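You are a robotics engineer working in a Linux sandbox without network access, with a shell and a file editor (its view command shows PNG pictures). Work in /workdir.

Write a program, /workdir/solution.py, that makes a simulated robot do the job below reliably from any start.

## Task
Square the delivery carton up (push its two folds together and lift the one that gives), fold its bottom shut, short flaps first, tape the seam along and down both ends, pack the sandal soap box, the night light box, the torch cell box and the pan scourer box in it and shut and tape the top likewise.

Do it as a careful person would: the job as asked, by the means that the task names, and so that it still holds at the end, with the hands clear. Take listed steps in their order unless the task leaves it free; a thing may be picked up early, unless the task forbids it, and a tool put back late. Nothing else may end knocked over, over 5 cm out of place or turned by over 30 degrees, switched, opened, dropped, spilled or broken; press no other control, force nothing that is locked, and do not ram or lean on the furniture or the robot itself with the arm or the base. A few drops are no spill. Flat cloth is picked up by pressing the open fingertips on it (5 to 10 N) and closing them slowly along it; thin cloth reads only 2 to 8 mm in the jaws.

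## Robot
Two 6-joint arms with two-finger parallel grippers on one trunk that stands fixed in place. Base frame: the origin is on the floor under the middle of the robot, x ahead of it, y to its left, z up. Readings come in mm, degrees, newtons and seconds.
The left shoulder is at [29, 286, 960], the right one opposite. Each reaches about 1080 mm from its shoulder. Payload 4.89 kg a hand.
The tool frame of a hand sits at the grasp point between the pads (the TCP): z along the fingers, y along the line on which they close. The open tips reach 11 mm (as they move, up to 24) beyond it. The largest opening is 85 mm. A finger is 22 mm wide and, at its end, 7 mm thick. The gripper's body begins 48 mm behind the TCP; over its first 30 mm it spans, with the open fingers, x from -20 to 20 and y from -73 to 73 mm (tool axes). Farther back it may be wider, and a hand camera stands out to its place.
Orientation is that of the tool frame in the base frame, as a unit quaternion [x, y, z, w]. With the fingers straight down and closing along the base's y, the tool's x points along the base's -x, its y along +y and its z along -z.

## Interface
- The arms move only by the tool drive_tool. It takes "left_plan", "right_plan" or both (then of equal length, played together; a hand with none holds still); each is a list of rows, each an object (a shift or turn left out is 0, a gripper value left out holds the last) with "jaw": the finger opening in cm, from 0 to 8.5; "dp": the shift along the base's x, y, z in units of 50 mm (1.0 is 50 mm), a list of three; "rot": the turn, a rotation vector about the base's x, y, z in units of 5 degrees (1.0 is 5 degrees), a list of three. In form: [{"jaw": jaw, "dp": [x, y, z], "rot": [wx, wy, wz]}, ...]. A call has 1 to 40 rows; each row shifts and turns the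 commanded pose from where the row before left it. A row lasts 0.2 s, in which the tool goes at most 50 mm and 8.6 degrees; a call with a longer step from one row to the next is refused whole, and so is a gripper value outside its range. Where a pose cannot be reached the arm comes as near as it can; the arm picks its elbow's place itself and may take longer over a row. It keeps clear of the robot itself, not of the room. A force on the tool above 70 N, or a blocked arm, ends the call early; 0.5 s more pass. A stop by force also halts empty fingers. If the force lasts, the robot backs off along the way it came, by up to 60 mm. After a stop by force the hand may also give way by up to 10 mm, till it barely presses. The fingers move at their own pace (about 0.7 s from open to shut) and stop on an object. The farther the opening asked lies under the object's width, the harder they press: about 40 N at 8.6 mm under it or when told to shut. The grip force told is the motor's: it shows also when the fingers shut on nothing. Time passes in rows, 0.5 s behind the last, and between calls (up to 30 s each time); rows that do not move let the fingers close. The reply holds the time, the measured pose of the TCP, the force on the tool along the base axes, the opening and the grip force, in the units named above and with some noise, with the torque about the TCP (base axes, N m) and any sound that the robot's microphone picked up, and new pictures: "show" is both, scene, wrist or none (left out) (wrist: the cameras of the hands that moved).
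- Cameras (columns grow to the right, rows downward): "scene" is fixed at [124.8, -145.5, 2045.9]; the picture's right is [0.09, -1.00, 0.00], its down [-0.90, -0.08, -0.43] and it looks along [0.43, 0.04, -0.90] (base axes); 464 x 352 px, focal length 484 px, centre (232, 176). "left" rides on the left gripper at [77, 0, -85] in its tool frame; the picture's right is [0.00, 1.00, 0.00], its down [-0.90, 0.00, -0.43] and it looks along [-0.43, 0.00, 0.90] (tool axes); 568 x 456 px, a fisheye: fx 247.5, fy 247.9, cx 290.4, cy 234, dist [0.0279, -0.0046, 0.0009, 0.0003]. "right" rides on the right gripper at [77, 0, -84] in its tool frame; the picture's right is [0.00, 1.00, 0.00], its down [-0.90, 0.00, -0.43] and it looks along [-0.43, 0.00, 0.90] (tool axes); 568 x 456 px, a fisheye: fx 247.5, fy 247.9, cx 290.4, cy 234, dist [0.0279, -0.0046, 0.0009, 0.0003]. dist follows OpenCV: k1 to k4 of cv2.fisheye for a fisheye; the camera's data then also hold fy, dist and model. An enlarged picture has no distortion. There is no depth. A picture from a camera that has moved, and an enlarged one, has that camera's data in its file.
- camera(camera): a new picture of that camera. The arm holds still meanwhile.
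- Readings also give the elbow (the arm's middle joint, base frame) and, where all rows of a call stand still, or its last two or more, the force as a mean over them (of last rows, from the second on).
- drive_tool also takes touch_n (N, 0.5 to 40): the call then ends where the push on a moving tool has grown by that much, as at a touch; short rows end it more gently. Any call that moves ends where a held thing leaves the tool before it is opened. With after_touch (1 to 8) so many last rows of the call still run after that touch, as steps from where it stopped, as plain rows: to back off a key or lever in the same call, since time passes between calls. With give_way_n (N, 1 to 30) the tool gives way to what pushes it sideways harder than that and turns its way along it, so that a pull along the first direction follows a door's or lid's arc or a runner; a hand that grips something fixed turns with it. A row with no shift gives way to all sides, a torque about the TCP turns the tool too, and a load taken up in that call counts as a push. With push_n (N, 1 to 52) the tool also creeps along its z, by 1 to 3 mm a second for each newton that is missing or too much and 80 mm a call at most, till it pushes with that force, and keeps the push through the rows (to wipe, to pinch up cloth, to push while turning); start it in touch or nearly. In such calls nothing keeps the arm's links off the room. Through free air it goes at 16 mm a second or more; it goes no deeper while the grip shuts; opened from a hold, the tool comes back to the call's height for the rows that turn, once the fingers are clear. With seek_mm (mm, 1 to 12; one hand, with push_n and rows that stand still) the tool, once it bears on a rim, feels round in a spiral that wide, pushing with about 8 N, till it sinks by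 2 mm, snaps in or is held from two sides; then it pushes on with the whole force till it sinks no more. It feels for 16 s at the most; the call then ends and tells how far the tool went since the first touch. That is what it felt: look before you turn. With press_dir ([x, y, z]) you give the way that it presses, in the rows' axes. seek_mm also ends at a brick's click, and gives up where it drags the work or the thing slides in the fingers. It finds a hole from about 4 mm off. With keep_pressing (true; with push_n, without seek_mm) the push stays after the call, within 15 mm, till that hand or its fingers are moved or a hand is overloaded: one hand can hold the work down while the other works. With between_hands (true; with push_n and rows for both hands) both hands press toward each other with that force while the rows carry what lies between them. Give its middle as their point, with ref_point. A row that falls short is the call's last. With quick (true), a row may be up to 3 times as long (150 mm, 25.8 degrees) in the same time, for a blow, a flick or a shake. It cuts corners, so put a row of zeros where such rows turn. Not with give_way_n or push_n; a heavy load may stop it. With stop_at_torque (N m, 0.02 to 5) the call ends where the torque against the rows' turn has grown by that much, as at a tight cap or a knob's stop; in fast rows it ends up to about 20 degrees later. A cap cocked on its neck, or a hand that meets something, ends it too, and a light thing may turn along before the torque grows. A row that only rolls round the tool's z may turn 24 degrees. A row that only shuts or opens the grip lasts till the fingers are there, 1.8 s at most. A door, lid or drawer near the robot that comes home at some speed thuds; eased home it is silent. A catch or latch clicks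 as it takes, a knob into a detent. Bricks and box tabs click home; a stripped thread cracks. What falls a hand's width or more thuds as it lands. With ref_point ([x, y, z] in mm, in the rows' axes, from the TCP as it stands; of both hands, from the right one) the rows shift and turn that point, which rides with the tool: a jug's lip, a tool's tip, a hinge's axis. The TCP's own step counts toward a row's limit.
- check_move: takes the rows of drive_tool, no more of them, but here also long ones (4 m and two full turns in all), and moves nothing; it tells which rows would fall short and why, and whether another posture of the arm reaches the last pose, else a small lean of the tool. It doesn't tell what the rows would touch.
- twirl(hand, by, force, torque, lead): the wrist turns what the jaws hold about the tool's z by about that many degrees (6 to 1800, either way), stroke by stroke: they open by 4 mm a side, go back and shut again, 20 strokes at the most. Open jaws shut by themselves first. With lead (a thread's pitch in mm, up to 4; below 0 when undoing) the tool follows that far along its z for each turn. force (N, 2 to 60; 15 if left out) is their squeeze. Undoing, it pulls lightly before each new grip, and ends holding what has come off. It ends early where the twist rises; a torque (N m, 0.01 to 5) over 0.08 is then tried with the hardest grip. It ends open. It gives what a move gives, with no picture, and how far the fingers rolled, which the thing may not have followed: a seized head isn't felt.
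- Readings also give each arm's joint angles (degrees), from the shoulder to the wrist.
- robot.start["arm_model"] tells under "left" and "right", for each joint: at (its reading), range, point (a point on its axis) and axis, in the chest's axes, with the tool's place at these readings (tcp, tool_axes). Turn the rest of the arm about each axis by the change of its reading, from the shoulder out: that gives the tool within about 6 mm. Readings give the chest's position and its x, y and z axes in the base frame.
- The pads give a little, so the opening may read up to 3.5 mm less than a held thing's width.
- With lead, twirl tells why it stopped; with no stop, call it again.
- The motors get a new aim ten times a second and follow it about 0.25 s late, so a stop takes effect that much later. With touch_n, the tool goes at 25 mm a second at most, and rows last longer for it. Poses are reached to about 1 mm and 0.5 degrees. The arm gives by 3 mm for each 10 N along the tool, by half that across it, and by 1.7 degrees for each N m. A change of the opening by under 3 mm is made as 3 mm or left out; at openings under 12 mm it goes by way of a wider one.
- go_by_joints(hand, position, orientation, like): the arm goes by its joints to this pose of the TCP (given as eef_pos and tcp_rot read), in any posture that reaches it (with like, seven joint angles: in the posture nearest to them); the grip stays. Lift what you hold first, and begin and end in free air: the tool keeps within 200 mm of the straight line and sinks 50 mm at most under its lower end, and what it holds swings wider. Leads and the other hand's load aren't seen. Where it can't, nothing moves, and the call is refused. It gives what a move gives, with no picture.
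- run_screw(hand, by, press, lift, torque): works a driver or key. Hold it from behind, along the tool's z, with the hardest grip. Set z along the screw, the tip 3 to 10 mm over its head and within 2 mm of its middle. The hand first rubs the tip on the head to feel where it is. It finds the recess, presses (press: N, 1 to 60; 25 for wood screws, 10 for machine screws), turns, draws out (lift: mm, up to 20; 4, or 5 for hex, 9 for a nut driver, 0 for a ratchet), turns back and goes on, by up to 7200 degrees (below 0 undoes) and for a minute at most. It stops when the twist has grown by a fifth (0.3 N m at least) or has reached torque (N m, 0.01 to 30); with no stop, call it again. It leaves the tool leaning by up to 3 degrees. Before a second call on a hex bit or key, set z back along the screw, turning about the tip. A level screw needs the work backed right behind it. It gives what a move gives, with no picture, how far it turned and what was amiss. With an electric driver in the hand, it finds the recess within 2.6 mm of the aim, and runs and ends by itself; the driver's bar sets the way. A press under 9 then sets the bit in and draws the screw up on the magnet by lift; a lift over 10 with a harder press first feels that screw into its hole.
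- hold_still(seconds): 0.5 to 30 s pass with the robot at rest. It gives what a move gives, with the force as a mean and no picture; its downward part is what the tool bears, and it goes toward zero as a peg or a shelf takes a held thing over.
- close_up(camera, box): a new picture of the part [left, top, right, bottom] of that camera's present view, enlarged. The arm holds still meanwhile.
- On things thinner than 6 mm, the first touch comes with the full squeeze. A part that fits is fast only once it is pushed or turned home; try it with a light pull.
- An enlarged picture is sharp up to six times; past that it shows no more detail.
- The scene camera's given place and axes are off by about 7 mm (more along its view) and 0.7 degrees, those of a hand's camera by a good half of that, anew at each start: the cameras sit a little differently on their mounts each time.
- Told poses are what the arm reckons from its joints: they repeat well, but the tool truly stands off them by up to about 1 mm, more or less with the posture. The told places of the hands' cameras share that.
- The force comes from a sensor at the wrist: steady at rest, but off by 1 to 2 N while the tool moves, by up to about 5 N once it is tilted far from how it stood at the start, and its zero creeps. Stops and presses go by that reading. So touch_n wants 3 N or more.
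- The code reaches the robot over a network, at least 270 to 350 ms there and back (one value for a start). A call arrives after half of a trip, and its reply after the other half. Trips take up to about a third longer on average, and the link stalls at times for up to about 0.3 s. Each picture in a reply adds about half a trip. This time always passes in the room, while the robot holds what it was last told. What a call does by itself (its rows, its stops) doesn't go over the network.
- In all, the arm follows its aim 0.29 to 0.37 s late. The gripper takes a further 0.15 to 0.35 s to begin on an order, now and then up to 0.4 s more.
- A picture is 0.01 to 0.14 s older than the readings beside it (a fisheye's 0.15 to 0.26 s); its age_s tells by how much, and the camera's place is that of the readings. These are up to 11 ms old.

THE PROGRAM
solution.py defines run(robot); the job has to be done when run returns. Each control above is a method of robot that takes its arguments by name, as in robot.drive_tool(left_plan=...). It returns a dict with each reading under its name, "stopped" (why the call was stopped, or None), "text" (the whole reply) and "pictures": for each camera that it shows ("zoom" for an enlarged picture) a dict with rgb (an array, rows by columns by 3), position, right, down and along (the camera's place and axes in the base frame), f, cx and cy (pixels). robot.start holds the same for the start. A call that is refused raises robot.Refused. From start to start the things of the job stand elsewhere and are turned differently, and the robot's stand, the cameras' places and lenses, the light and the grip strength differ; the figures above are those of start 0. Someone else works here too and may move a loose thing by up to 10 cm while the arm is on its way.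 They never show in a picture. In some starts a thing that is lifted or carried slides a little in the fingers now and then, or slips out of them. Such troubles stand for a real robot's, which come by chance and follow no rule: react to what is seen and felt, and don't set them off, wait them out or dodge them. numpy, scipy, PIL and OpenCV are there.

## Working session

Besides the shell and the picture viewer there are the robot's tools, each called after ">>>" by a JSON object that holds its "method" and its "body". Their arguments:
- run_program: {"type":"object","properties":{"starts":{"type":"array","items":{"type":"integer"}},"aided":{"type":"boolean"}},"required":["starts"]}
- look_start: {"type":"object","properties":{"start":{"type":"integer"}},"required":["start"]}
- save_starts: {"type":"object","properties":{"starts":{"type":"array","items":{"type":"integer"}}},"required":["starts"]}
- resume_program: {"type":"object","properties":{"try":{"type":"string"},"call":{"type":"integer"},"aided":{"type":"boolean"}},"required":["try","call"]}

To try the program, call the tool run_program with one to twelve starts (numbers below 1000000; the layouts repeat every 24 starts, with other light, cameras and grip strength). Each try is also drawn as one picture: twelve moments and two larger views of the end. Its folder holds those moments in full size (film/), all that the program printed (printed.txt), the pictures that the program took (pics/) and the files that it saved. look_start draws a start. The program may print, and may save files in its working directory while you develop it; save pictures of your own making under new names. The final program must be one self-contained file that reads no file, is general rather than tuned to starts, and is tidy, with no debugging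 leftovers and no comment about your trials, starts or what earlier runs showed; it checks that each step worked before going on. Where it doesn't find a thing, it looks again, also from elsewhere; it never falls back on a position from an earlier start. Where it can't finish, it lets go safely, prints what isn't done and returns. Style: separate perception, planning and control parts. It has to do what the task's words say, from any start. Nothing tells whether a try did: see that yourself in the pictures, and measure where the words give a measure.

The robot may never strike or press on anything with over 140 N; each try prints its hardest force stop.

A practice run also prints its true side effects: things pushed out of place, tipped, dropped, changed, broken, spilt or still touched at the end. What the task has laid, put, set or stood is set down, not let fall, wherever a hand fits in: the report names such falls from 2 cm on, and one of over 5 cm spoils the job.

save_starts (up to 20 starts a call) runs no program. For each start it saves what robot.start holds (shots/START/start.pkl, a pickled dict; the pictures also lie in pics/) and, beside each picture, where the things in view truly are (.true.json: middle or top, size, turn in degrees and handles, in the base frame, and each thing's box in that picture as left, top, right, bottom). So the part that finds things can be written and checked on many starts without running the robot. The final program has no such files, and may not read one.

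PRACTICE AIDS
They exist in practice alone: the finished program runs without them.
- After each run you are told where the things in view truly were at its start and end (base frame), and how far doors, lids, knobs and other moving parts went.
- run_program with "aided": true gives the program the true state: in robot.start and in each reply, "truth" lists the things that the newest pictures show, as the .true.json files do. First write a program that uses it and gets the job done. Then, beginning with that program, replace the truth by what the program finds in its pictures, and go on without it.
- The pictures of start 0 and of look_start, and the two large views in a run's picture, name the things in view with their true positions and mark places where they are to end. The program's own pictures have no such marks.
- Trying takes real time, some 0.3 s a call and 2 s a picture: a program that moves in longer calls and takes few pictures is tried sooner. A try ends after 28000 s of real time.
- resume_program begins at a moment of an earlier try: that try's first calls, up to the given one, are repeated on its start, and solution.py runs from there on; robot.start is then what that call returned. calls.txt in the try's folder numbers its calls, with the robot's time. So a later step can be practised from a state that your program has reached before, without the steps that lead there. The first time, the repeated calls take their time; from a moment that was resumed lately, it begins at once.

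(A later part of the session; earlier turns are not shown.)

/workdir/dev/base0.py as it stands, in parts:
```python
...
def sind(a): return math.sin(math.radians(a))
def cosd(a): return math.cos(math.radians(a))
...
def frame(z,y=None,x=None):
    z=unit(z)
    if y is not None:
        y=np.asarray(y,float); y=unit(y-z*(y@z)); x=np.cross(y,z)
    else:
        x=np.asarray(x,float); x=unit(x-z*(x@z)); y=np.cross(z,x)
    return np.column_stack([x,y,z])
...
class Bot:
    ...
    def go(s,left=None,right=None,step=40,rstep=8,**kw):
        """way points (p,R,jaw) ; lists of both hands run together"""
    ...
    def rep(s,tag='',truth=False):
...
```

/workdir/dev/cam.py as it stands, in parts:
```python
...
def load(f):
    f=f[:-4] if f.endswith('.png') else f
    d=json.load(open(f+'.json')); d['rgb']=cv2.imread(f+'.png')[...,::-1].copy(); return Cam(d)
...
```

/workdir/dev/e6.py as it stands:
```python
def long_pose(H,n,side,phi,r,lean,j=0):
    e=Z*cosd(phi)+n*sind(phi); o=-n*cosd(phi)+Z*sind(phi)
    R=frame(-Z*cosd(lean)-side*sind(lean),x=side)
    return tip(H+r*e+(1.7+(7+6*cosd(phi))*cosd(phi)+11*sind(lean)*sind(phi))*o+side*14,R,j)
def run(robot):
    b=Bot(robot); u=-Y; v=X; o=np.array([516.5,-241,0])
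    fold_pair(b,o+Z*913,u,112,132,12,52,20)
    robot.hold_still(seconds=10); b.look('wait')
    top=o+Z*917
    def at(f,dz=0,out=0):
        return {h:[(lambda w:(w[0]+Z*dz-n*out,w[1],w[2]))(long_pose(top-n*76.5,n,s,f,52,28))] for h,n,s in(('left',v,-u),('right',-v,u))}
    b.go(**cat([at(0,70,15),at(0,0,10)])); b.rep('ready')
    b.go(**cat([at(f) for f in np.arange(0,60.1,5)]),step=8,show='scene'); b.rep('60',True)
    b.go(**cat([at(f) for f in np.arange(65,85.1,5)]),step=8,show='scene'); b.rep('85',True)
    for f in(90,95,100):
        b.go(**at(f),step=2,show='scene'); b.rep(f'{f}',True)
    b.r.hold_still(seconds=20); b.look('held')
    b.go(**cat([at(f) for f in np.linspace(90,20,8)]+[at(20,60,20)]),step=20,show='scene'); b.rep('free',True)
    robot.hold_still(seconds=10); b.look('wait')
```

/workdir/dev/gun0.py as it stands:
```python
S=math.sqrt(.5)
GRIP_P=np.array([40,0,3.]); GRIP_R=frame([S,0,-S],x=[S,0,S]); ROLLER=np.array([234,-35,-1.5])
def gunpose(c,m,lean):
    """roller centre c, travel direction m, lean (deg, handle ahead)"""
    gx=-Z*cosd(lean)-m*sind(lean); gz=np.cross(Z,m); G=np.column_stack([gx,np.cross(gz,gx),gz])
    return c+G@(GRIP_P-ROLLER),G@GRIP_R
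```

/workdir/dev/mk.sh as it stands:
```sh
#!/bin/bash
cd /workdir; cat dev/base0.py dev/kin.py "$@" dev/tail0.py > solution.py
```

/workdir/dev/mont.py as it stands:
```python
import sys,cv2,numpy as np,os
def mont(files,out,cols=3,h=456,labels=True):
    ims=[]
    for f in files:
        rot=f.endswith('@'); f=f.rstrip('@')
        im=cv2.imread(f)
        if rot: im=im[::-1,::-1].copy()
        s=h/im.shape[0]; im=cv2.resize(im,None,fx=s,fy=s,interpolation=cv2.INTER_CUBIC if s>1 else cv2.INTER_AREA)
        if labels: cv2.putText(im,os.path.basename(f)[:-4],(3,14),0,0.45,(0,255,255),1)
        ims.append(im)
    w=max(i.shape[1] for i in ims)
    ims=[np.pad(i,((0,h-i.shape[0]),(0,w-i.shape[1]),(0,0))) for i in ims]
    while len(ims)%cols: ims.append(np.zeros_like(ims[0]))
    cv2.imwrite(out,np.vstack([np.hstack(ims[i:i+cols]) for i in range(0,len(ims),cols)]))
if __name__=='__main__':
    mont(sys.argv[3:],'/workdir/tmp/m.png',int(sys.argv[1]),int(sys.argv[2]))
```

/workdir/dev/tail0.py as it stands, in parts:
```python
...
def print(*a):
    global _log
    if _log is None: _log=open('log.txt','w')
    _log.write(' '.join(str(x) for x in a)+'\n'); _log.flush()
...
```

View /workdir/tmp/m0.png

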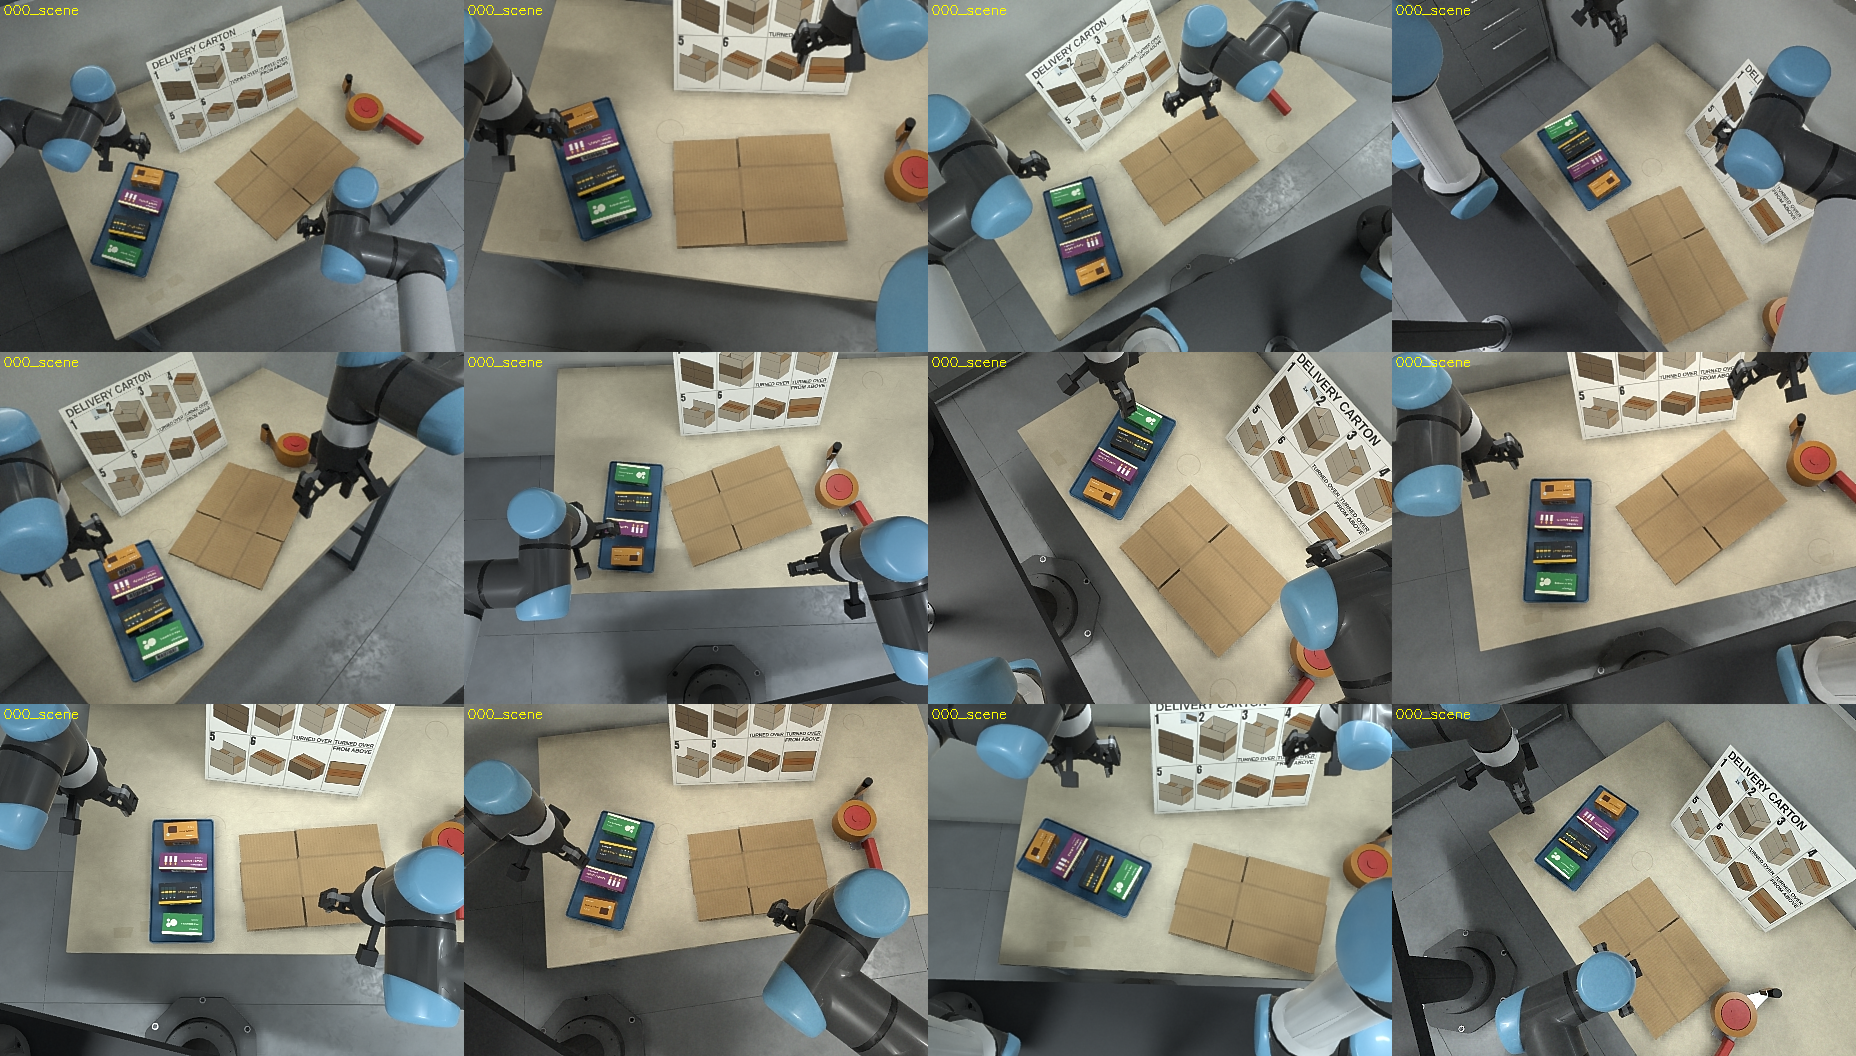

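View /workdir/tmp/m.png

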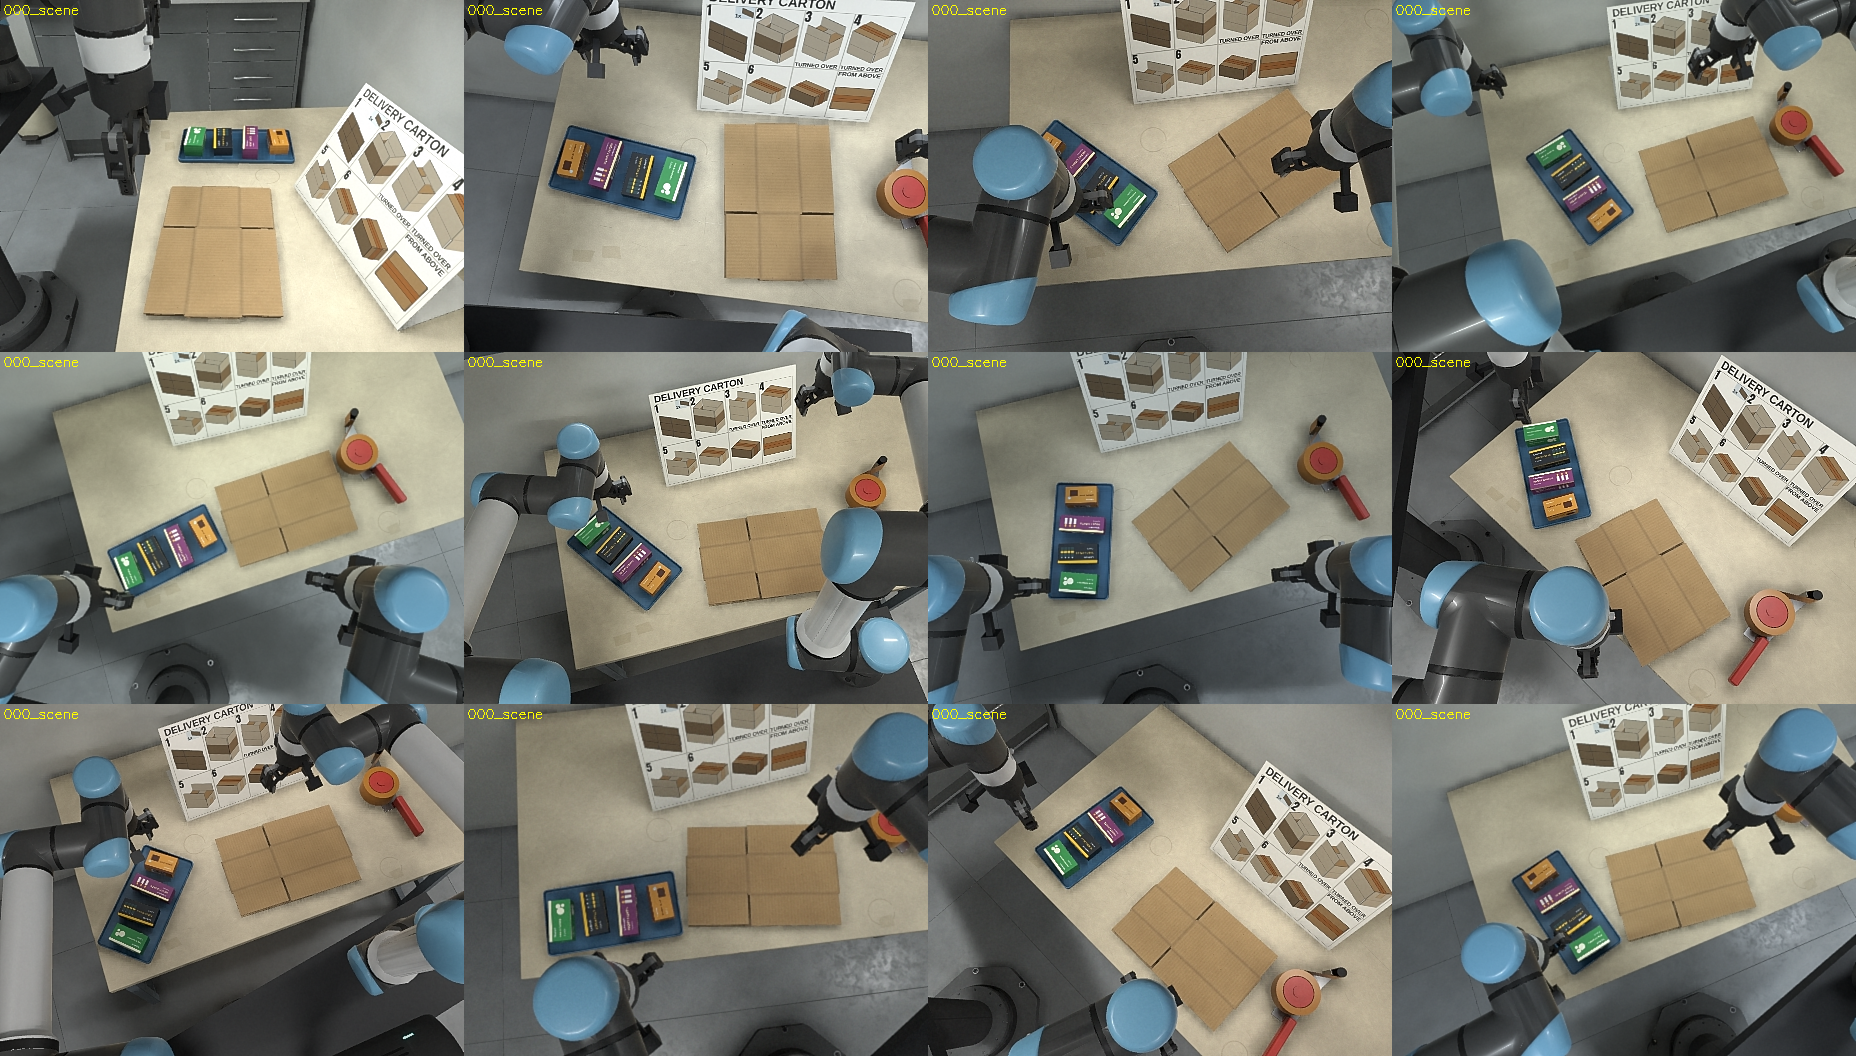

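```bash
cd /workdir; ls runs/021_start7/pics | head -40; python3 dev/mont.py 3 456 runs/021_start7/pics/00{1,7,8}_left.png runs/021_start7/pics/00{1,7,8}_right.png; cat dev/tail0.py; cat runs/021_start7/pics/001_left.json
```

```text
000_left.json
000_left.png
000_right.json
000_right.png
000_scene.json
000_scene.png
001_left.json
001_left.png
001_right.json
001_right.png
001_scene.json
001_scene.png
007_left.json
007_left.png
007_right.json
007_right.png
007_scene.json
007_scene.png
008_left.json
008_left.png
008_right.json
008_right.png
008_scene.json
008_scene.png
012_scene.json
012_scene.png
013_scene.json
013_scene.png
014_scene.json
014_scene.png
015_scene.json
015_scene.png
_run=run
_log=None
def print(*a):
    global _log
    if _log is None: _log=open('log.txt','w')
    _log.write(' '.join(str(x) for x in a)+'\n'); _log.flush()
def run(robot):
    try: _run(robot)
    except Done: print('ABORTED')
{"position": [442.7, 151.1, 1233.1], "right": [-0.0011, 1.0, -0.0], "down": [0.902, 0.001, 0.4318], "along": [0.4318, 0.0005, -0.902], "f": 247.5, "cx": 290.4, "cy": 234.0, "fy": 247.9, "dist": [0.0279, -0.0046, 0.0009, 0.0003], "model": "fisheye", "age_s": 0.166}
```

View /workdir/tmp/m.png

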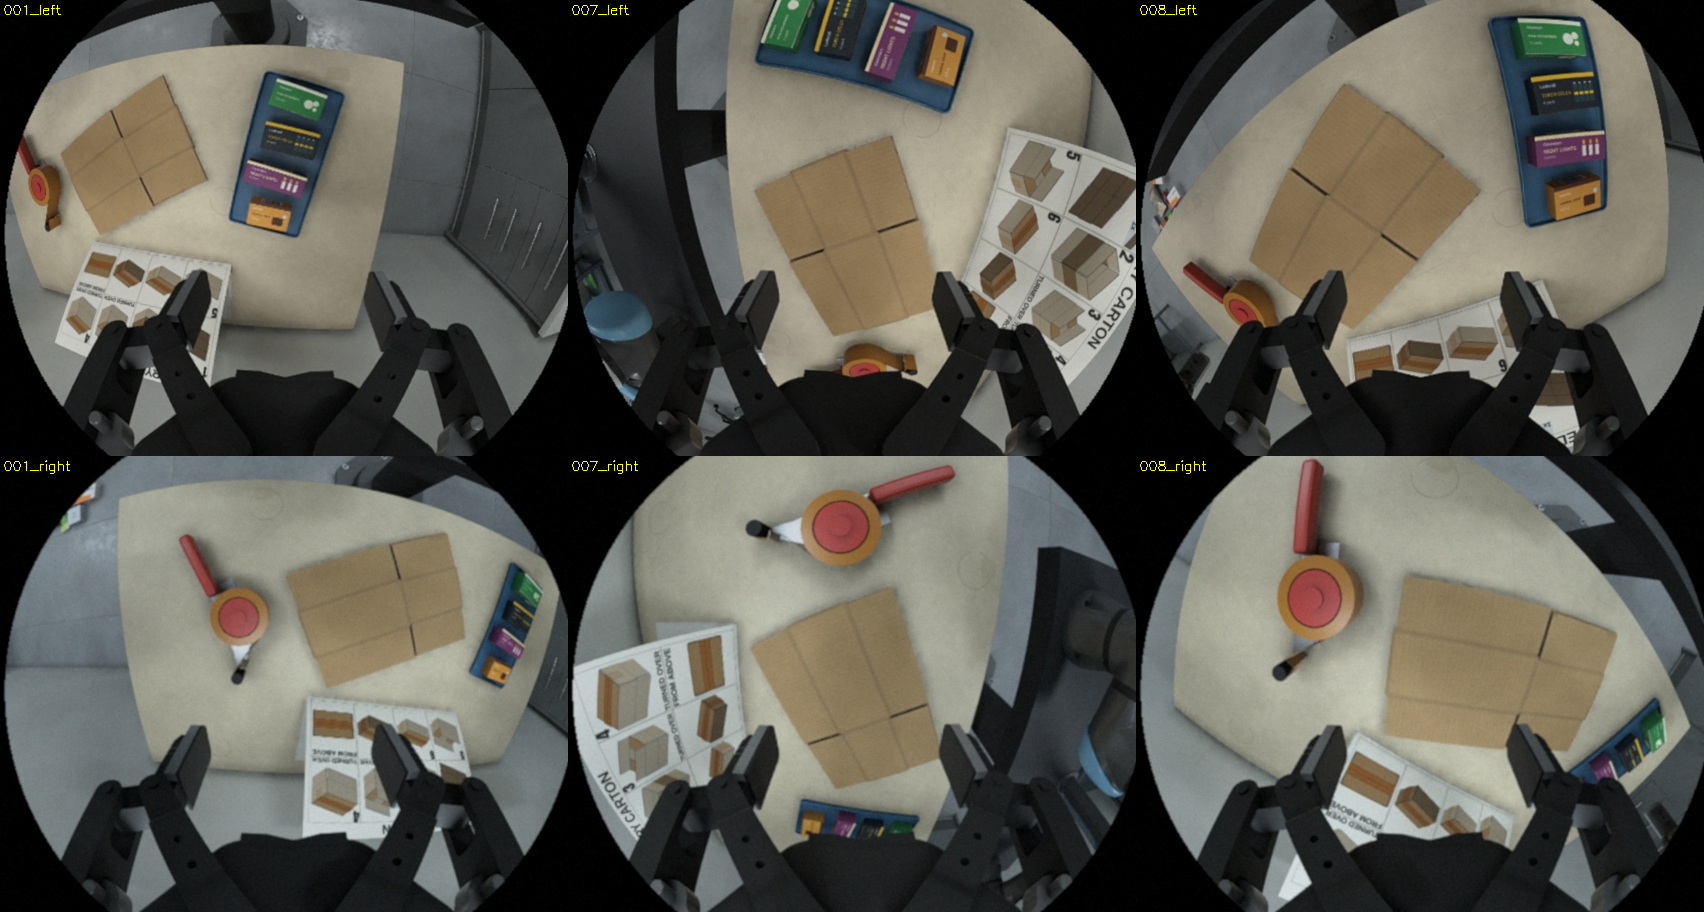

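```bash
cd /workdir
cat > dev/e12.py <<'E'
def run(robot):
    b=Bot(robot); D=lambda az: frame(-Z,x=[cosd(az),sind(az),0]); TT=[robot.start.get('truth')]
    def keep(): TT.append(b.last.get('truth')); pickle.dump(TT,open('truth.pkl','wb'))
    b.go(left=[(b.cmd['left'][0]*[1,1,0]+Z*1150,None),([560,120,1150],D(180))],right=[(b.cmd['right'][0]*[1,1,0]+Z*1150,None),([560,-440,1150],D(180))],step=48,show='both'); keep()
    b.go(left=[([580,0,1080],D(90))],right=[([580,-340,1080],D(270))],show='wrist'); keep()
    b.go(left=[([580,0,1080],D(170)),([580,0,1080],D(250))],right=[([580,-360,1080],D(190)),([580,-360,1080],D(110))],show='wrist'); keep()
    t=b.T['picking tray']; g=b.T['red tape gun']
    a=(t['yaw']-90)%180+90
    gx=np.array([cosd(g['yaw']),sind(g['yaw']),0]); G=np.column_stack([gx,np.cross(Z,gx),Z]); h=np.array(g['handles'][0])
    p=h+G@GRIP_P; R=G@GRIP_R
    c=np.array(t['centre'])*[1,1,0]; c[0]=min(c[0],760)
    b.go(left=[(c+Z*1080,D(a)),(c+Z*880,D(a))],right=[(p*[1,1,0]-gx*60+Z*1080,D(g['yaw']+35)),(p-gx*60+Z*120,R)],show='wrist'); keep()
    b.rep('end')
E
dev/mk.sh dev/gun0.py dev/e12.py; python3 - <<'E'
import json
for t in json.load(open('/workdir/shots/1/pics/000_scene.true.json'))['things']:
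    if t['name'] in ('red tape gun','carton leaflet'): print(t)
E
grep -n "gun" dev/e3.py dev/e6.py | head -20
```

```text
{'name': 'carton leaflet', 'centre': [856.0, -277.0, 873.0], 'size': [420.0, 193.0, 265.0], 'yaw': -94.0, 'tilt': 0, 'foot_top_z': [740.0, 1005.0], 'box': [209, 0, 389, 95]}
{'name': 'red tape gun', 'centre': [490.0, -603.0, 769.0], 'size': [307.0, 125.0, 58.0], 'yaw': 25.0, 'tilt': 0, 'foot_top_z': [740.0, 798.0], 'handles': [[412.0, -658.0, 769.0]], 'box': [420, 117, 464, 212]}
dev/e3.py:3:def gunpose(c,m,lean):
dev/e3.py:20:    b.go(right=[gunpose(np.array([600,-330,800.]),m,0)],show='wrist'); b.rep('ready')
dev/e3.py:21:    b.go(right=[gunpose(np.array([600,-330,750.]),m,0)],touch_n=4); b.rep('touch')
dev/e3.py:22:    c=b.cmd['right'][0]-gunpose(np.zeros(3),m,0)[0]; print(c)
dev/e3.py:24:    b.go(right=[gunpose(c,m,0)]); b.rep('press'); robot.camera(camera='left')
dev/e3.py:27:        b.go(right=[gunpose(c,m,0)],step=6); b.rep('roll'); print(b.last['right_moment'])
dev/e3.py:30:        b.go(right=[gunpose(c,m,a)],rstep=2); b.rep(f'lean{a}'); print(b.last['right_moment'])
dev/e3.py:33:        b.go(right=[gunpose(c,m,45+5*k)],step=6,rstep=2); b.rep('up'); print(b.last['right_moment'])
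dev/e3.py:36:    b.go(right=[gunpose(c,m,60)],step=6,show='both'); b.rep('away');robot.camera(camera='left')
```

>>> {"method": "run_program", "body": {"starts": [0,1,2,3,4,5,6,7,8,9,10,11], "aided": true}}

```text
start 0: the program crashed; ended at 12 s after 3 calls; force stops 0; side effects: none; picture: runs/023_start0/film.png
truly, at the start (base frame, mm): delivery carton middle [710.0, -222.0, 742.0], turned -40.0 degrees; sandal soap box middle [697.0, 136.0, 760.0], turned 84.0 degrees; delivery carton inside top [681.0, -256.0, 818.0], turned -40.0 degrees; night light box middle [619.0, 140.0, 762.0], turned 79.0 degrees; torch cell box middle [543.0, 160.0, 758.0], turned 83.0 degrees; pan scourer box middle [465.0, 165.0, 763.0], turned 78.0 degrees; picking tray middle [581.0, 150.0, 747.0], turned 81.0 degrees; delivery carton left bottom flap middle [628.0, -264.0, 748.0], turned to 0.0 degrees (shut 90.0, open 0.0); delivery carton front bottom flap middle [653.0, -289.0, 742.0], turned to 0.0 degrees (shut 90.0, open 0.0); delivery carton left wall middle [683.0, -199.0, 748.0], turned to 2.0 degrees (shut 90.0, open 0.0); delivery carton back bottom flap middle [767.0, -386.0, 751.0], turned to 0.0 degrees (shut 90.0, open 0.0); delivery carton left top flap middle [738.0, -134.0, 748.0], turned to 0.0 degrees (shut 90.0, open 0.0); delivery carton back wall middle [824.0, -319.0, 751.0], turned to 178.0 degrees (shut 90.0, open 0.0); delivery carton front top flap middle [768.0, -154.0, 742.0], turned to 0.0 degrees (shut 90.0, open 0.0)
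truly, at the end (base frame, mm): delivery carton middle [710.0, -222.0, 742.0], turned -40.0 degrees; sandal soap box middle [697.0, 136.0, 760.0], turned 84.0 degrees; delivery carton inside top [681.0, -256.0, 818.0], turned -40.0 degrees; night light box middle [619.0, 140.0, 762.0], turned 79.0 degrees; torch cell box middle [543.0, 160.0, 758.0], turned 83.0 degrees; pan scourer box middle [465.0, 165.0, 763.0], turned 78.0 degrees; delivery carton left bottom flap middle [628.0, -264.0, 748.0], turned to 0.0 degrees (shut 90.0, open 0.0); delivery carton front bottom flap middle [653.0, -289.0, 742.0], turned to 0.0 degrees (shut 90.0, open 0.0); picking tray middle [581.0, 150.0, 747.0], turned 81.0 degrees; delivery carton back bottom flap middle [767.0, -386.0, 751.0], turned to 0.0 degrees (shut 90.0, open 0.0); delivery carton left wall middle [683.0, -199.0, 748.0], turned to 2.0 degrees (shut 90.0, open 0.0); delivery carton left top flap middle [738.0, -134.0, 748.0], turned to 0.0 degrees (shut 90.0, open 0.0); delivery carton back wall middle [824.0, -319.0, 751.0], turned to 178.0 degrees (shut 90.0, open 0.0); delivery carton front top flap middle [768.0, -154.0, 742.0], turned to 0.0 degrees (shut 90.0, open 0.0)
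truly, parts that move: delivery carton left bottom flap turns from 90 (shut) to 0 (open) degrees: 0 at the start, 0 to 0 on the way, 0 at the end; delivery carton front bottom flap turns from 90 (shut) to 0 (open) degrees: 0 at the start, 0 to 0 on the way, 0 at the end; delivery carton left wall turns from 90 (shut) to 0 (open) degrees: 2 at the start, 2 to 2 on the way, 2 at the end; delivery carton back bottom flap turns from 90 (shut) to 0 (open) degrees: 0 at the start, 0 to 0 on the way, 0 at the end; delivery carton left top flap turns from 90 (shut) to 0 (open) degrees: 0 at the start, 0 to 0 on the way, 0 at the end; delivery carton back wall turns from 90 (shut) to 0 (open) degrees: 178 at the start, 178 to 178 on the way, 178 at the end; delivery carton front top flap turns from 90 (shut) to 0 (open) degrees: 0 at the start, 0 to 0 on the way, 0 at the end
Traceback (most recent call last):
  File "solution.py", line 138, in run
    try: _run(robot)
         ~~~~^^^^^^^
  File "solution.py", line 124, in run
    t=b.T['picking tray']; g=b.T['red tape gun']
                             ~~~^^^^^^^^^^^^^^^^
KeyError: 'red tape gun'

start 1: the program ran to its end; ended at 20 s after 4 calls; force stops 0; side effects: none; picture: runs/023_start1/film.png
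truly, at the start (base frame, mm): delivery carton middle [514.0, -161.0, 742.0], turned -90.0 degrees; sandal soap box middle [696.0, 161.0, 760.0], turned 111.0 degrees; delivery carton inside top [469.0, -161.0, 818.0], turned -90.0 degrees; night light box middle [624.0, 129.0, 762.0], turned 106.0 degrees; torch cell box middle [547.0, 112.0, 758.0], turned 110.0 degrees; pan scourer box middle [476.0, 80.0, 763.0], turned 105.0 degrees; picking tray middle [586.0, 121.0, 747.0], turned 108.0 degrees; delivery carton back top flap middle [602.0, -311.0, 751.0], turned to 0.0 degrees (shut 90.0, open 0.0); carton leaflet middle [856.0, -277.0, 873.0], turned -94.0 degrees; delivery carton back wall middle [514.0, -311.0, 751.0], turned to 178.0 degrees (shut 90.0, open 0.0); delivery carton front top flap middle [603.0, -161.0, 742.0], turned to 0.0 degrees (shut 90.0, open 0.0); delivery carton left top flap middle [599.0, -126.0, 748.0], turned to 0.0 degrees (shut 90.0, open 0.0); delivery carton back bottom flap middle [425.0, -311.0, 751.0], turned to 0.0 degrees (shut 90.0, open 0.0); delivery carton left wall middle [514.0, -126.0, 748.0], turned to 2.0 degrees (shut 90.0, open 0.0); red tape gun middle [490.0, -603.0, 769.0], turned 25.0 degrees; delivery carton front bottom flap middle [425.0, -161.0, 742.0], turned to 0.0 degrees (shut 90.0, open 0.0)
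truly, at the end (base frame, mm): delivery carton middle [514.0, -161.0, 742.0], turned -90.0 degrees; sandal soap box middle [696.0, 161.0, 760.0], turned 111.0 degrees; delivery carton inside top [469.0, -161.0, 818.0], turned -90.0 degrees; night light box middle [624.0, 129.0, 762.0], turned 106.0 degrees; torch cell box middle [547.0, 112.0, 758.0], turned 110.0 degrees; pan scourer box middle [476.0, 80.0, 763.0], turned 105.0 degrees; picking tray middle [586.0, 121.0, 747.0], turned 108.0 degrees; red tape gun middle [490.0, -603.0, 769.0], turned 25.0 degrees; delivery carton left top flap middle [599.0, -126.0, 748.0], turned to 0.0 degrees (shut 90.0, open 0.0); delivery carton left wall middle [514.0, -126.0, 748.0], turned to 2.0 degrees (shut 90.0, open 0.0); delivery carton front top flap middle [603.0, -161.0, 742.0], turned to 0.0 degrees (shut 90.0, open 0.0); delivery carton left bottom flap middle [429.0, -126.0, 748.0], turned to 0.0 degrees (shut 90.0, open 0.0); delivery carton front bottom flap middle [425.0, -161.0, 742.0], turned to 0.0 degrees (shut 90.0, open 0.0); delivery carton right bottom flap middle [429.0, -346.0, 744.0], turned to -0.0 degrees (shut 90.0, open 0.0); delivery carton right wall middle [514.0, -346.0, 744.0], turned to 2.0 degrees (shut 90.0, open 0.0); delivery carton back bottom flap middle [425.0, -311.0, 751.0], turned to 0.0 degrees (shut 90.0, open 0.0)
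truly, parts that move: delivery carton back top flap turns from 90 (shut) to 0 (open) degrees: 0 at the start, 0 to 0 on the way, 0 at the end; delivery carton back wall turns from 90 (shut) to 0 (open) degrees: 178 at the start, 178 to 178 on the way, 178 at the end; delivery carton front top flap turns from 90 (shut) to 0 (open) degrees: 0 at the start, 0 to 0 on the way, 0 at the end; delivery carton left top flap turns from 90 (shut) to 0 (open) degrees: 0 at the start, 0 to 0 on the way, 0 at the end; delivery carton back bottom flap turns from 90 (shut) to 0 (open) degrees: 0 at the start, 0 to 0 on the way, 0 at the end; delivery carton left wall turns from 90 (shut) to 0 (open) degrees: 2 at the start, 2 to 2 on the way, 2 at the end; delivery carton front bottom flap turns from 90 (shut) to 0 (open) degrees: 0 at the start, 0 to 0 on the way, 0 at the end; delivery carton left bottom flap turns from 90 (shut) to 0 (open) degrees: 0 at the start, 0 to 0 on the way, 0 at the end

start 2: the program crashed; ended at 14 s after 3 calls; force stops 0; side effects: none; picture: runs/023_start2/film.png
truly, at the start (base frame, mm): delivery carton middle [484.0, 43.0, 742.0], turned -80.0 degrees; sandal soap box middle [307.0, 364.0, 760.0], turned -92.0 degrees; delivery carton inside top [440.0, 35.0, 818.0], turned -80.0 degrees; night light box middle [386.0, 365.0, 762.0], turned -97.0 degrees; torch cell box middle [463.0, 350.0, 758.0], turned -93.0 degrees; pan scourer box middle [541.0, 351.0, 763.0], turned -98.0 degrees; delivery carton back top flap middle [597.0, -90.0, 751.0], turned to 0.0 degrees (shut 90.0, open 0.0); delivery carton back wall middle [509.0, -105.0, 751.0], turned to 178.0 degrees (shut 90.0, open 0.0); delivery carton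 front top flap middle [571.0, 58.0, 742.0], turned to 0.0 degrees (shut 90.0, open 0.0); delivery carton left top flap middle [562.0, 92.0, 748.0], turned to 0.0 degrees (shut 90.0, open 0.0); delivery carton left wall middle [478.0, 77.0, 748.0], turned to 2.0 degrees (shut 90.0, open 0.0); delivery carton back bottom flap middle [422.0, -120.0, 751.0], turned to 0.0 degrees (shut 90.0, open 0.0); delivery carton front bottom flap middle [396.0, 28.0, 742.0], turned to 0.0 degrees (shut 90.0, open 0.0); delivery carton left bottom flap middle [394.0, 63.0, 748.0], turned to 0.0 degrees (shut 90.0, open 0.0); carton leaflet middle [826.0, 93.0, 873.0], turned -69.0 degrees; picking tray middle [424.0, 358.0, 747.0], turned -95.0 degrees
truly, at the end (base frame, mm): sandal soap box middle [307.0, 364.0, 760.0], turned -92.0 degrees; delivery carton inside top [440.0, 35.0, 818.0], turned -80.0 degrees; night light box middle [386.0, 365.0, 762.0], turned -97.0 degrees; pan scourer box middle [541.0, 351.0, 763.0], turned -98.0 degrees; red tape gun middle [651.0, -348.0, 769.0], turned 10.0 degrees; delivery carton back top flap middle [597.0, -90.0, 751.0], turned to 0.0 degrees (shut 90.0, open 0.0); delivery carton front top flap middle [571.0, 58.0, 742.0], turned to 0.0 degrees (shut 90.0, open 0.0); delivery carton left top flap middle [562.0, 92.0, 748.0], turned to 0.0 degrees (shut 90.0, open 0.0); delivery carton back wall middle [509.0, -105.0, 751.0], turned to 178.0 degrees (shut 90.0, open 0.0); delivery carton left wall middle [478.0, 77.0, 748.0], turned to 2.0 degrees (shut 90.0, open 0.0); carton leaflet middle [826.0, 93.0, 873.0], turned -69.0 degrees; delivery carton back bottom flap middle [422.0, -120.0, 751.0], turned to 0.0 degrees (shut 90.0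, open 0.0); delivery carton left bottom flap middle [394.0, 63.0, 748.0], turned to 0.0 degrees (shut 90.0, open 0.0); delivery carton front bottom flap middle [396.0, 28.0, 742.0], turned to 0.0 degrees (shut 90.0, open 0.0)
truly, parts that move: delivery carton back top flap turns from 90 (shut) to 0 (open) degrees: 0 at the start, 0 to 0 on the way, 0 at the end; delivery carton back wall turns from 90 (shut) to 0 (open) degrees: 178 at the start, 178 to 178 on the way, 178 at the end; delivery carton front top flap turns from 90 (shut) to 0 (open) degrees: 0 at the start, 0 to 0 on the way, 0 at the end; delivery carton left top flap turns from 90 (shut) to 0 (open) degrees: 0 at the start, 0 to 0 on the way, 0 at the end; delivery carton left wall turns from 90 (shut) to 0 (open) degrees: 2 at the start, 2 to 2 on the way, 2 at the end; delivery carton back bottom flap turns from 90 (shut) to 0 (open) degrees: 0 at the start, 0 to 0 on the way, 0 at the end; delivery carton front bottom flap turns from 90 (shut) to 0 (open) degrees: 0 at the start, 0 to 0 on the way, 0 at the end; delivery carton left bottom flap turns from 90 (shut) to 0 (open) degrees: 0 at the start, 0 to 0 on the way, 0 at the end
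Traceback (most recent call last):
  File "solution.py", line 138, in run
    try: _run(robot)
         ~~~~^^^^^^^
  File "solution.py", line 124, in run
    t=b.T['picking tray']; g=b.T['red tape gun']
      ~~~^^^^^^^^^^^^^^^^
KeyError: 'picking tray'

start 3: the program crashed; ended at 15 s after 3 calls; force stops 0; side effects: none; picture: runs/023_start3/film.png
truly, at the start (base frame, mm): delivery carton middle [401.0, -95.0, 742.0], turned -107.0 degrees; sandal soap box middle [380.0, 127.0, 760.0], turned -5.0 degrees; delivery carton inside top [358.0, -82.0, 818.0], turned -107.0 degrees; night light box middle [383.0, 205.0, 762.0], turned -10.0 degrees; torch cell box middle [403.0, 281.0, 758.0], turned -6.0 degrees; pan scourer box middle [406.0, 360.0, 763.0], turned -11.0 degrees; carton leaflet middle [737.0, -134.0, 873.0], turned -105.0 degrees; delivery carton left top flap middle [492.0, -86.0, 748.0], turned to 0.0 degrees (shut 90.0, open 0.0); delivery carton front top flap middle [486.0, -121.0, 742.0], turned to 0.0 degrees (shut 90.0, open 0.0); delivery carton left wall middle [411.0, -61.0, 748.0], turned to 2.0 degrees (shut 90.0, open 0.0); delivery carton back top flap middle [442.0, -264.0, 751.0], turned to 0.0 degrees (shut 90.0, open 0.0); picking tray middle [393.0, 243.0, 747.0], turned -8.0 degrees; delivery carton back wall middle [357.0, -238.0, 751.0], turned to 178.0 degrees (shut 90.0, open 0.0); delivery carton left bottom flap middle [330.0, -36.0, 748.0], turned to 0.0 degrees (shut 90.0, open 0.0); delivery carton front bottom flap middle [316.0, -69.0, 742.0], turned to 0.0 degrees (shut 90.0, open 0.0); delivery carton back bottom flap middle [272.0, -212.0, 751.0], turned to 0.0 degrees (shut 90.0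, open 0.0)
truly, at the end (base frame, mm): sandal soap box middle [380.0, 127.0, 760.0], turned -5.0 degrees; delivery carton inside top [358.0, -82.0, 818.0], turned -107.0 degrees; night light box middle [383.0, 205.0, 762.0], turned -10.0 degrees; torch cell box middle [403.0, 281.0, 758.0], turned -6.0 degrees; pan scourer box middle [406.0, 360.0, 763.0], turned -11.0 degrees; carton leaflet middle [737.0, -134.0, 873.0], turned -105.0 degrees; delivery carton left top flap middle [492.0, -86.0, 748.0], turned to 0.0 degrees (shut 90.0, open 0.0); red tape gun middle [439.0, -485.0, 769.0], turned 4.0 degrees; delivery carton back top flap middle [442.0, -264.0, 751.0], turned to 0.0 degrees (shut 90.0, open 0.0); delivery carton front top flap middle [486.0, -121.0, 742.0], turned to 0.0 degrees (shut 90.0, open 0.0); delivery carton left wall middle [411.0, -61.0, 748.0], turned to 2.0 degrees (shut 90.0, open 0.0); delivery carton back wall middle [357.0, -238.0, 751.0], turned to 178.0 degrees (shut 90.0, open 0.0); delivery carton left bottom flap middle [330.0, -36.0, 748.0], turned to 0.0 degrees (shut 90.0, open 0.0); delivery carton front bottom flap middle [316.0, -69.0, 742.0], turned to 0.0 degrees (shut 90.0, open 0.0)
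truly, parts that move: delivery carton left top flap turns from 90 (shut) to 0 (open) degrees: 0 at the start, 0 to 0 on the way, 0 at the end; delivery carton front top flap turns from 90 (shut) to 0 (open) degrees: 0 at the start, 0 to 0 on the way, 0 at the end; delivery carton left wall turns from 90 (shut) to 0 (open) degrees: 2 at the start, 2 to 2 on the way, 2 at the end; delivery carton back top flap turns from 90 (shut) to 0 (open) degrees: 0 at the start, 0 to 0 on the way, 0 at the end; delivery carton back wall turns from 90 (shut) to 0 (open) degrees: 178 at the start, 178 to 178 on the way, 178 at the end; delivery carton left bottom flap turns from 90 (shut) to 0 (open) degrees: 0 at the start, 0 to 0 on the way, 0 at the end; delivery carton front bottom flap turns from 90 (shut) to 0 (open) degrees: 0 at the start, 0 to 0 on the way, 0 at the end; delivery carton back bottom flap turns from 90 (shut) to 0 (open) degrees: 0 at the start, 0 to 0 on the way, 0 at the end
Traceback (most recent call last):
  File "solution.py", line 138, in run
    try: _run(robot)
         ~~~~^^^^^^^
  File "solution.py", line 124, in run
    t=b.T['picking tray']; g=b.T['red tape gun']
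      ~~~^^^^^^^^^^^^^^^^
KeyError: 'picking tray'

start 4: the program crashed; ended at 12 s after 3 calls; force stops 0; side effects: none; picture: runs/023_start4/film.png
truly, at the start (base frame, mm): delivery carton middle [718.0, -150.0, 742.0], turned -57.0 degrees; sandal soap box middle [787.0, 117.0, 760.0], turned 89.0 degrees; delivery carton inside top [681.0, -174.0, 818.0], turned -57.0 degrees; night light box middle [708.0, 114.0, 762.0], turned 84.0 degrees; torch cell box middle [631.0, 126.0, 758.0], turned 88.0 degrees; pan scourer box middle [553.0, 123.0, 763.0], turned 83.0 degrees; picking tray middle [670.0, 120.0, 747.0], turned 86.0 degrees; delivery carton left bottom flap middle [628.0, -167.0, 748.0], turned to 0.0 degrees (shut 90.0, open 0.0); delivery carton front bottom flap middle [644.0, -198.0, 742.0], turned to 0.0 degrees (shut 90.0, open 0.0); delivery carton left wall middle [699.0, -120.0, 748.0], turned to 2.0 degrees (shut 90.0, open 0.0); delivery carton back bottom flap middle [726.0, -324.0, 751.0], turned to 0.0 degrees (shut 90.0, open 0.0); delivery carton left top flap middle [770.0, -74.0, 748.0], turned to 0.0 degrees (shut 90.0, open 0.0); delivery carton back wall middle [800.0, -275.0, 751.0], turned to 178.0 degrees (shut 90.0, open 0.0); delivery carton front top flap middle [793.0, -101.0, 742.0], turned to 0.0 degrees (shut 90.0, open 0.0)
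truly, at the end (base frame, mm): delivery carton middle [718.0, -150.0, 742.0], turned -57.0 degrees; sandal soap box middle [787.0, 117.0, 760.0], turned 89.0 degrees; delivery carton inside top [681.0, -174.0, 818.0], turned -57.0 degrees; night light box middle [708.0, 114.0, 762.0], turned 84.0 degrees; torch cell box middle [631.0, 126.0, 758.0], turned 88.0 degrees; pan scourer box middle [553.0, 123.0, 763.0], turned 83.0 degrees; delivery carton back bottom flap middle [726.0, -324.0, 751.0], turned to 0.0 degrees (shut 90.0, open 0.0); picking tray middle [670.0, 120.0, 747.0], turned 86.0 degrees; delivery carton left wall middle [699.0, -120.0, 748.0], turned to 2.0 degrees (shut 90.0, open 0.0); delivery carton left bottom flap middle [628.0, -167.0, 748.0], turned to 0.0 degrees (shut 90.0, open 0.0); delivery carton front bottom flap middle [644.0, -198.0, 742.0], turned to 0.0 degrees (shut 90.0, open 0.0); delivery carton left top flap middle [770.0, -74.0, 748.0], turned to 0.0 degrees (shut 90.0, open 0.0); delivery carton back wall middle [800.0, -275.0, 751.0], turned to 178.0 degrees (shut 90.0, open 0.0); delivery carton front top flap middle [793.0, -101.0, 742.0], turned to 0.0 degrees (shut 90.0, open 0.0)
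truly, parts that move: delivery carton left bottom flap turns from 90 (shut) to 0 (open) degrees: 0 at the start, 0 to 0 on the way, 0 at the end; delivery carton front bottom flap turns from 90 (shut) to 0 (open) degrees: 0 at the start, 0 to 0 on the way, 0 at the end; delivery carton left wall turns from 90 (shut) to 0 (open) degrees: 2 at the start, 2 to 2 on the way, 2 at the end; delivery carton back bottom flap turns from 90 (shut) to 0 (open) degrees: 0 at the start, 0 to 0 on the way, 0 at the end; delivery carton left top flap turns from 90 (shut) to 0 (open) degrees: 0 at the start, 0 to 0 on the way, 0 at the end; delivery carton back wall turns from 90 (shut) to 0 (open) degrees: 178 at the start, 178 to 178 on the way, 178 at the end; delivery carton front top flap turns from 90 (shut) to 0 (open) degrees: 0 at the start, 0 to 0 on the way, 0 at the end
Traceback (most recent call last):
  File "solution.py", line 138, in run
    try: _run(robot)
         ~~~~^^^^^^^
  File "solution.py", line 124, in run
    t=b.T['picking tray']; g=b.T['red tape gun']
                             ~~~^^^^^^^^^^^^^^^^
KeyError: 'red tape gun'

start 5: the program ran to its end; ended at 18 s after 4 calls; force stops 0; side effects: none; picture: runs/023_start5/film.png
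truly, at the start (base frame, mm): delivery carton middle [696.0, -109.0, 742.0], turned -82.0 degrees; sandal soap box middle [626.0, 153.0, 760.0], turned -103.0 degrees; delivery carton inside top [652.0, -115.0, 818.0], turned -82.0 degrees; night light box middle [703.0, 139.0, 762.0], turned -108.0 degrees; torch cell box middle [775.0, 109.0, 758.0], turned -104.0 degrees; pan scourer box middle [853.0, 95.0, 763.0], turned -109.0 degrees; picking tray middle [739.0, 124.0, 747.0], turned -106.0 degrees; delivery carton left wall middle [692.0, -74.0, 748.0], turned to 2.0 degrees (shut 90.0, open 0.0); delivery carton back bottom flap middle [629.0, -270.0, 751.0], turned to 0.0 degrees (shut 90.0, open 0.0); delivery carton left top flap middle [776.0, -63.0, 748.0], turned to 0.0 degrees (shut 90.0, open 0.0); delivery carton left bottom flap middle [607.0, -86.0, 748.0], turned to 0.0 degrees (shut 90.0, open 0.0); delivery carton front bottom flap middle [608.0, -121.0, 742.0], turned to 0.0 degrees (shut 90.0, open 0.0); delivery carton front top flap middle [784.0, -97.0, 742.0], turned to 0.0 degrees (shut 90.0, open 0.0); delivery carton back wall middle [717.0, -258.0, 751.0], turned to 178.0 degrees (shut 90.0, open 0.0); red tape gun middle [656.0, -486.0, 769.0], turned 16.0 degrees
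truly, at the end (base frame, mm): delivery carton middle [696.0, -109.0, 742.0], turned -82.0 degrees; sandal soap box middle [626.0, 153.0, 760.0], turned -103.0 degrees; delivery carton inside top [652.0, -115.0, 818.0], turned -82.0 degrees; night light box middle [703.0, 139.0, 762.0], turned -108.0 degrees; torch cell box middle [775.0, 109.0, 758.0], turned -104.0 degrees; pan scourer box middle [853.0, 95.0, 763.0], turned -109.0 degrees; picking tray middle [739.0, 124.0, 747.0], turned -106.0 degrees; red tape gun middle [656.0, -486.0, 769.0], turned 16.0 degrees; delivery carton left top flap middle [776.0, -63.0, 748.0], turned to 0.0 degrees (shut 90.0, open 0.0); delivery carton left wall middle [692.0, -74.0, 748.0], turned to 2.0 degrees (shut 90.0, open 0.0); delivery carton front top flap middle [784.0, -97.0, 742.0], turned to 0.0 degrees (shut 90.0, open 0.0); delivery carton left bottom flap middle [607.0, -86.0, 748.0], turned to 0.0 degrees (shut 90.0, open 0.0); delivery carton right bottom flap middle [638.0, -304.0, 744.0], turned to -0.0 degrees (shut 90.0, open 0.0); delivery carton back bottom flap middle [629.0, -270.0, 751.0], turned to 0.0 degrees (shut 90.0, open 0.0); delivery carton front bottom flap middle [608.0, -121.0, 742.0], turned to 0.0 degrees (shut 90.0, open 0.0); delivery carton right wall middle [722.0, -292.0, 744.0], turned to 2.0 degrees (shut 90.0, open 0.0)
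truly, parts that move: delivery carton left wall turns from 90 (shut) to 0 (open) degrees: 2 at the start, 2 to 2 on the way, 2 at the end; delivery carton back bottom flap turns from 90 (shut) to 0 (open) degrees: 0 at the start, 0 to 0 on the way, 0 at the end; delivery carton left top flap turns from 90 (shut) to 0 (open) degrees: 0 at the start, 0 to 0 on the way, 0 at the end; delivery carton left bottom flap turns from 90 (shut) to 0 (open) degrees: 0 at the start, 0 to 0 on the way, 0 at the end; delivery carton front bottom flap turns from 90 (shut) to 0 (open) degrees: 0 at the start, 0 to 0 on the way, 0 at the end; delivery carton front top flap turns from 90 (shut) to 0 (open) degrees: 0 at the start, 0 to 0 on the way, 0 at the end; delivery carton back wall turns from 90 (shut) to 0 (open) degrees: 178 at the start, 178 to 178 on the way, 178 at the end; delivery carton back top flap turns from 90 (shut) to 0 (open) degrees: 0 at the start, 0 to 0 on the way, 0 at the end

start 6: the program ran to its end; ended at 18 s after 4 calls; force stops 0; side effects: none; picture: runs/023_start6/film.png
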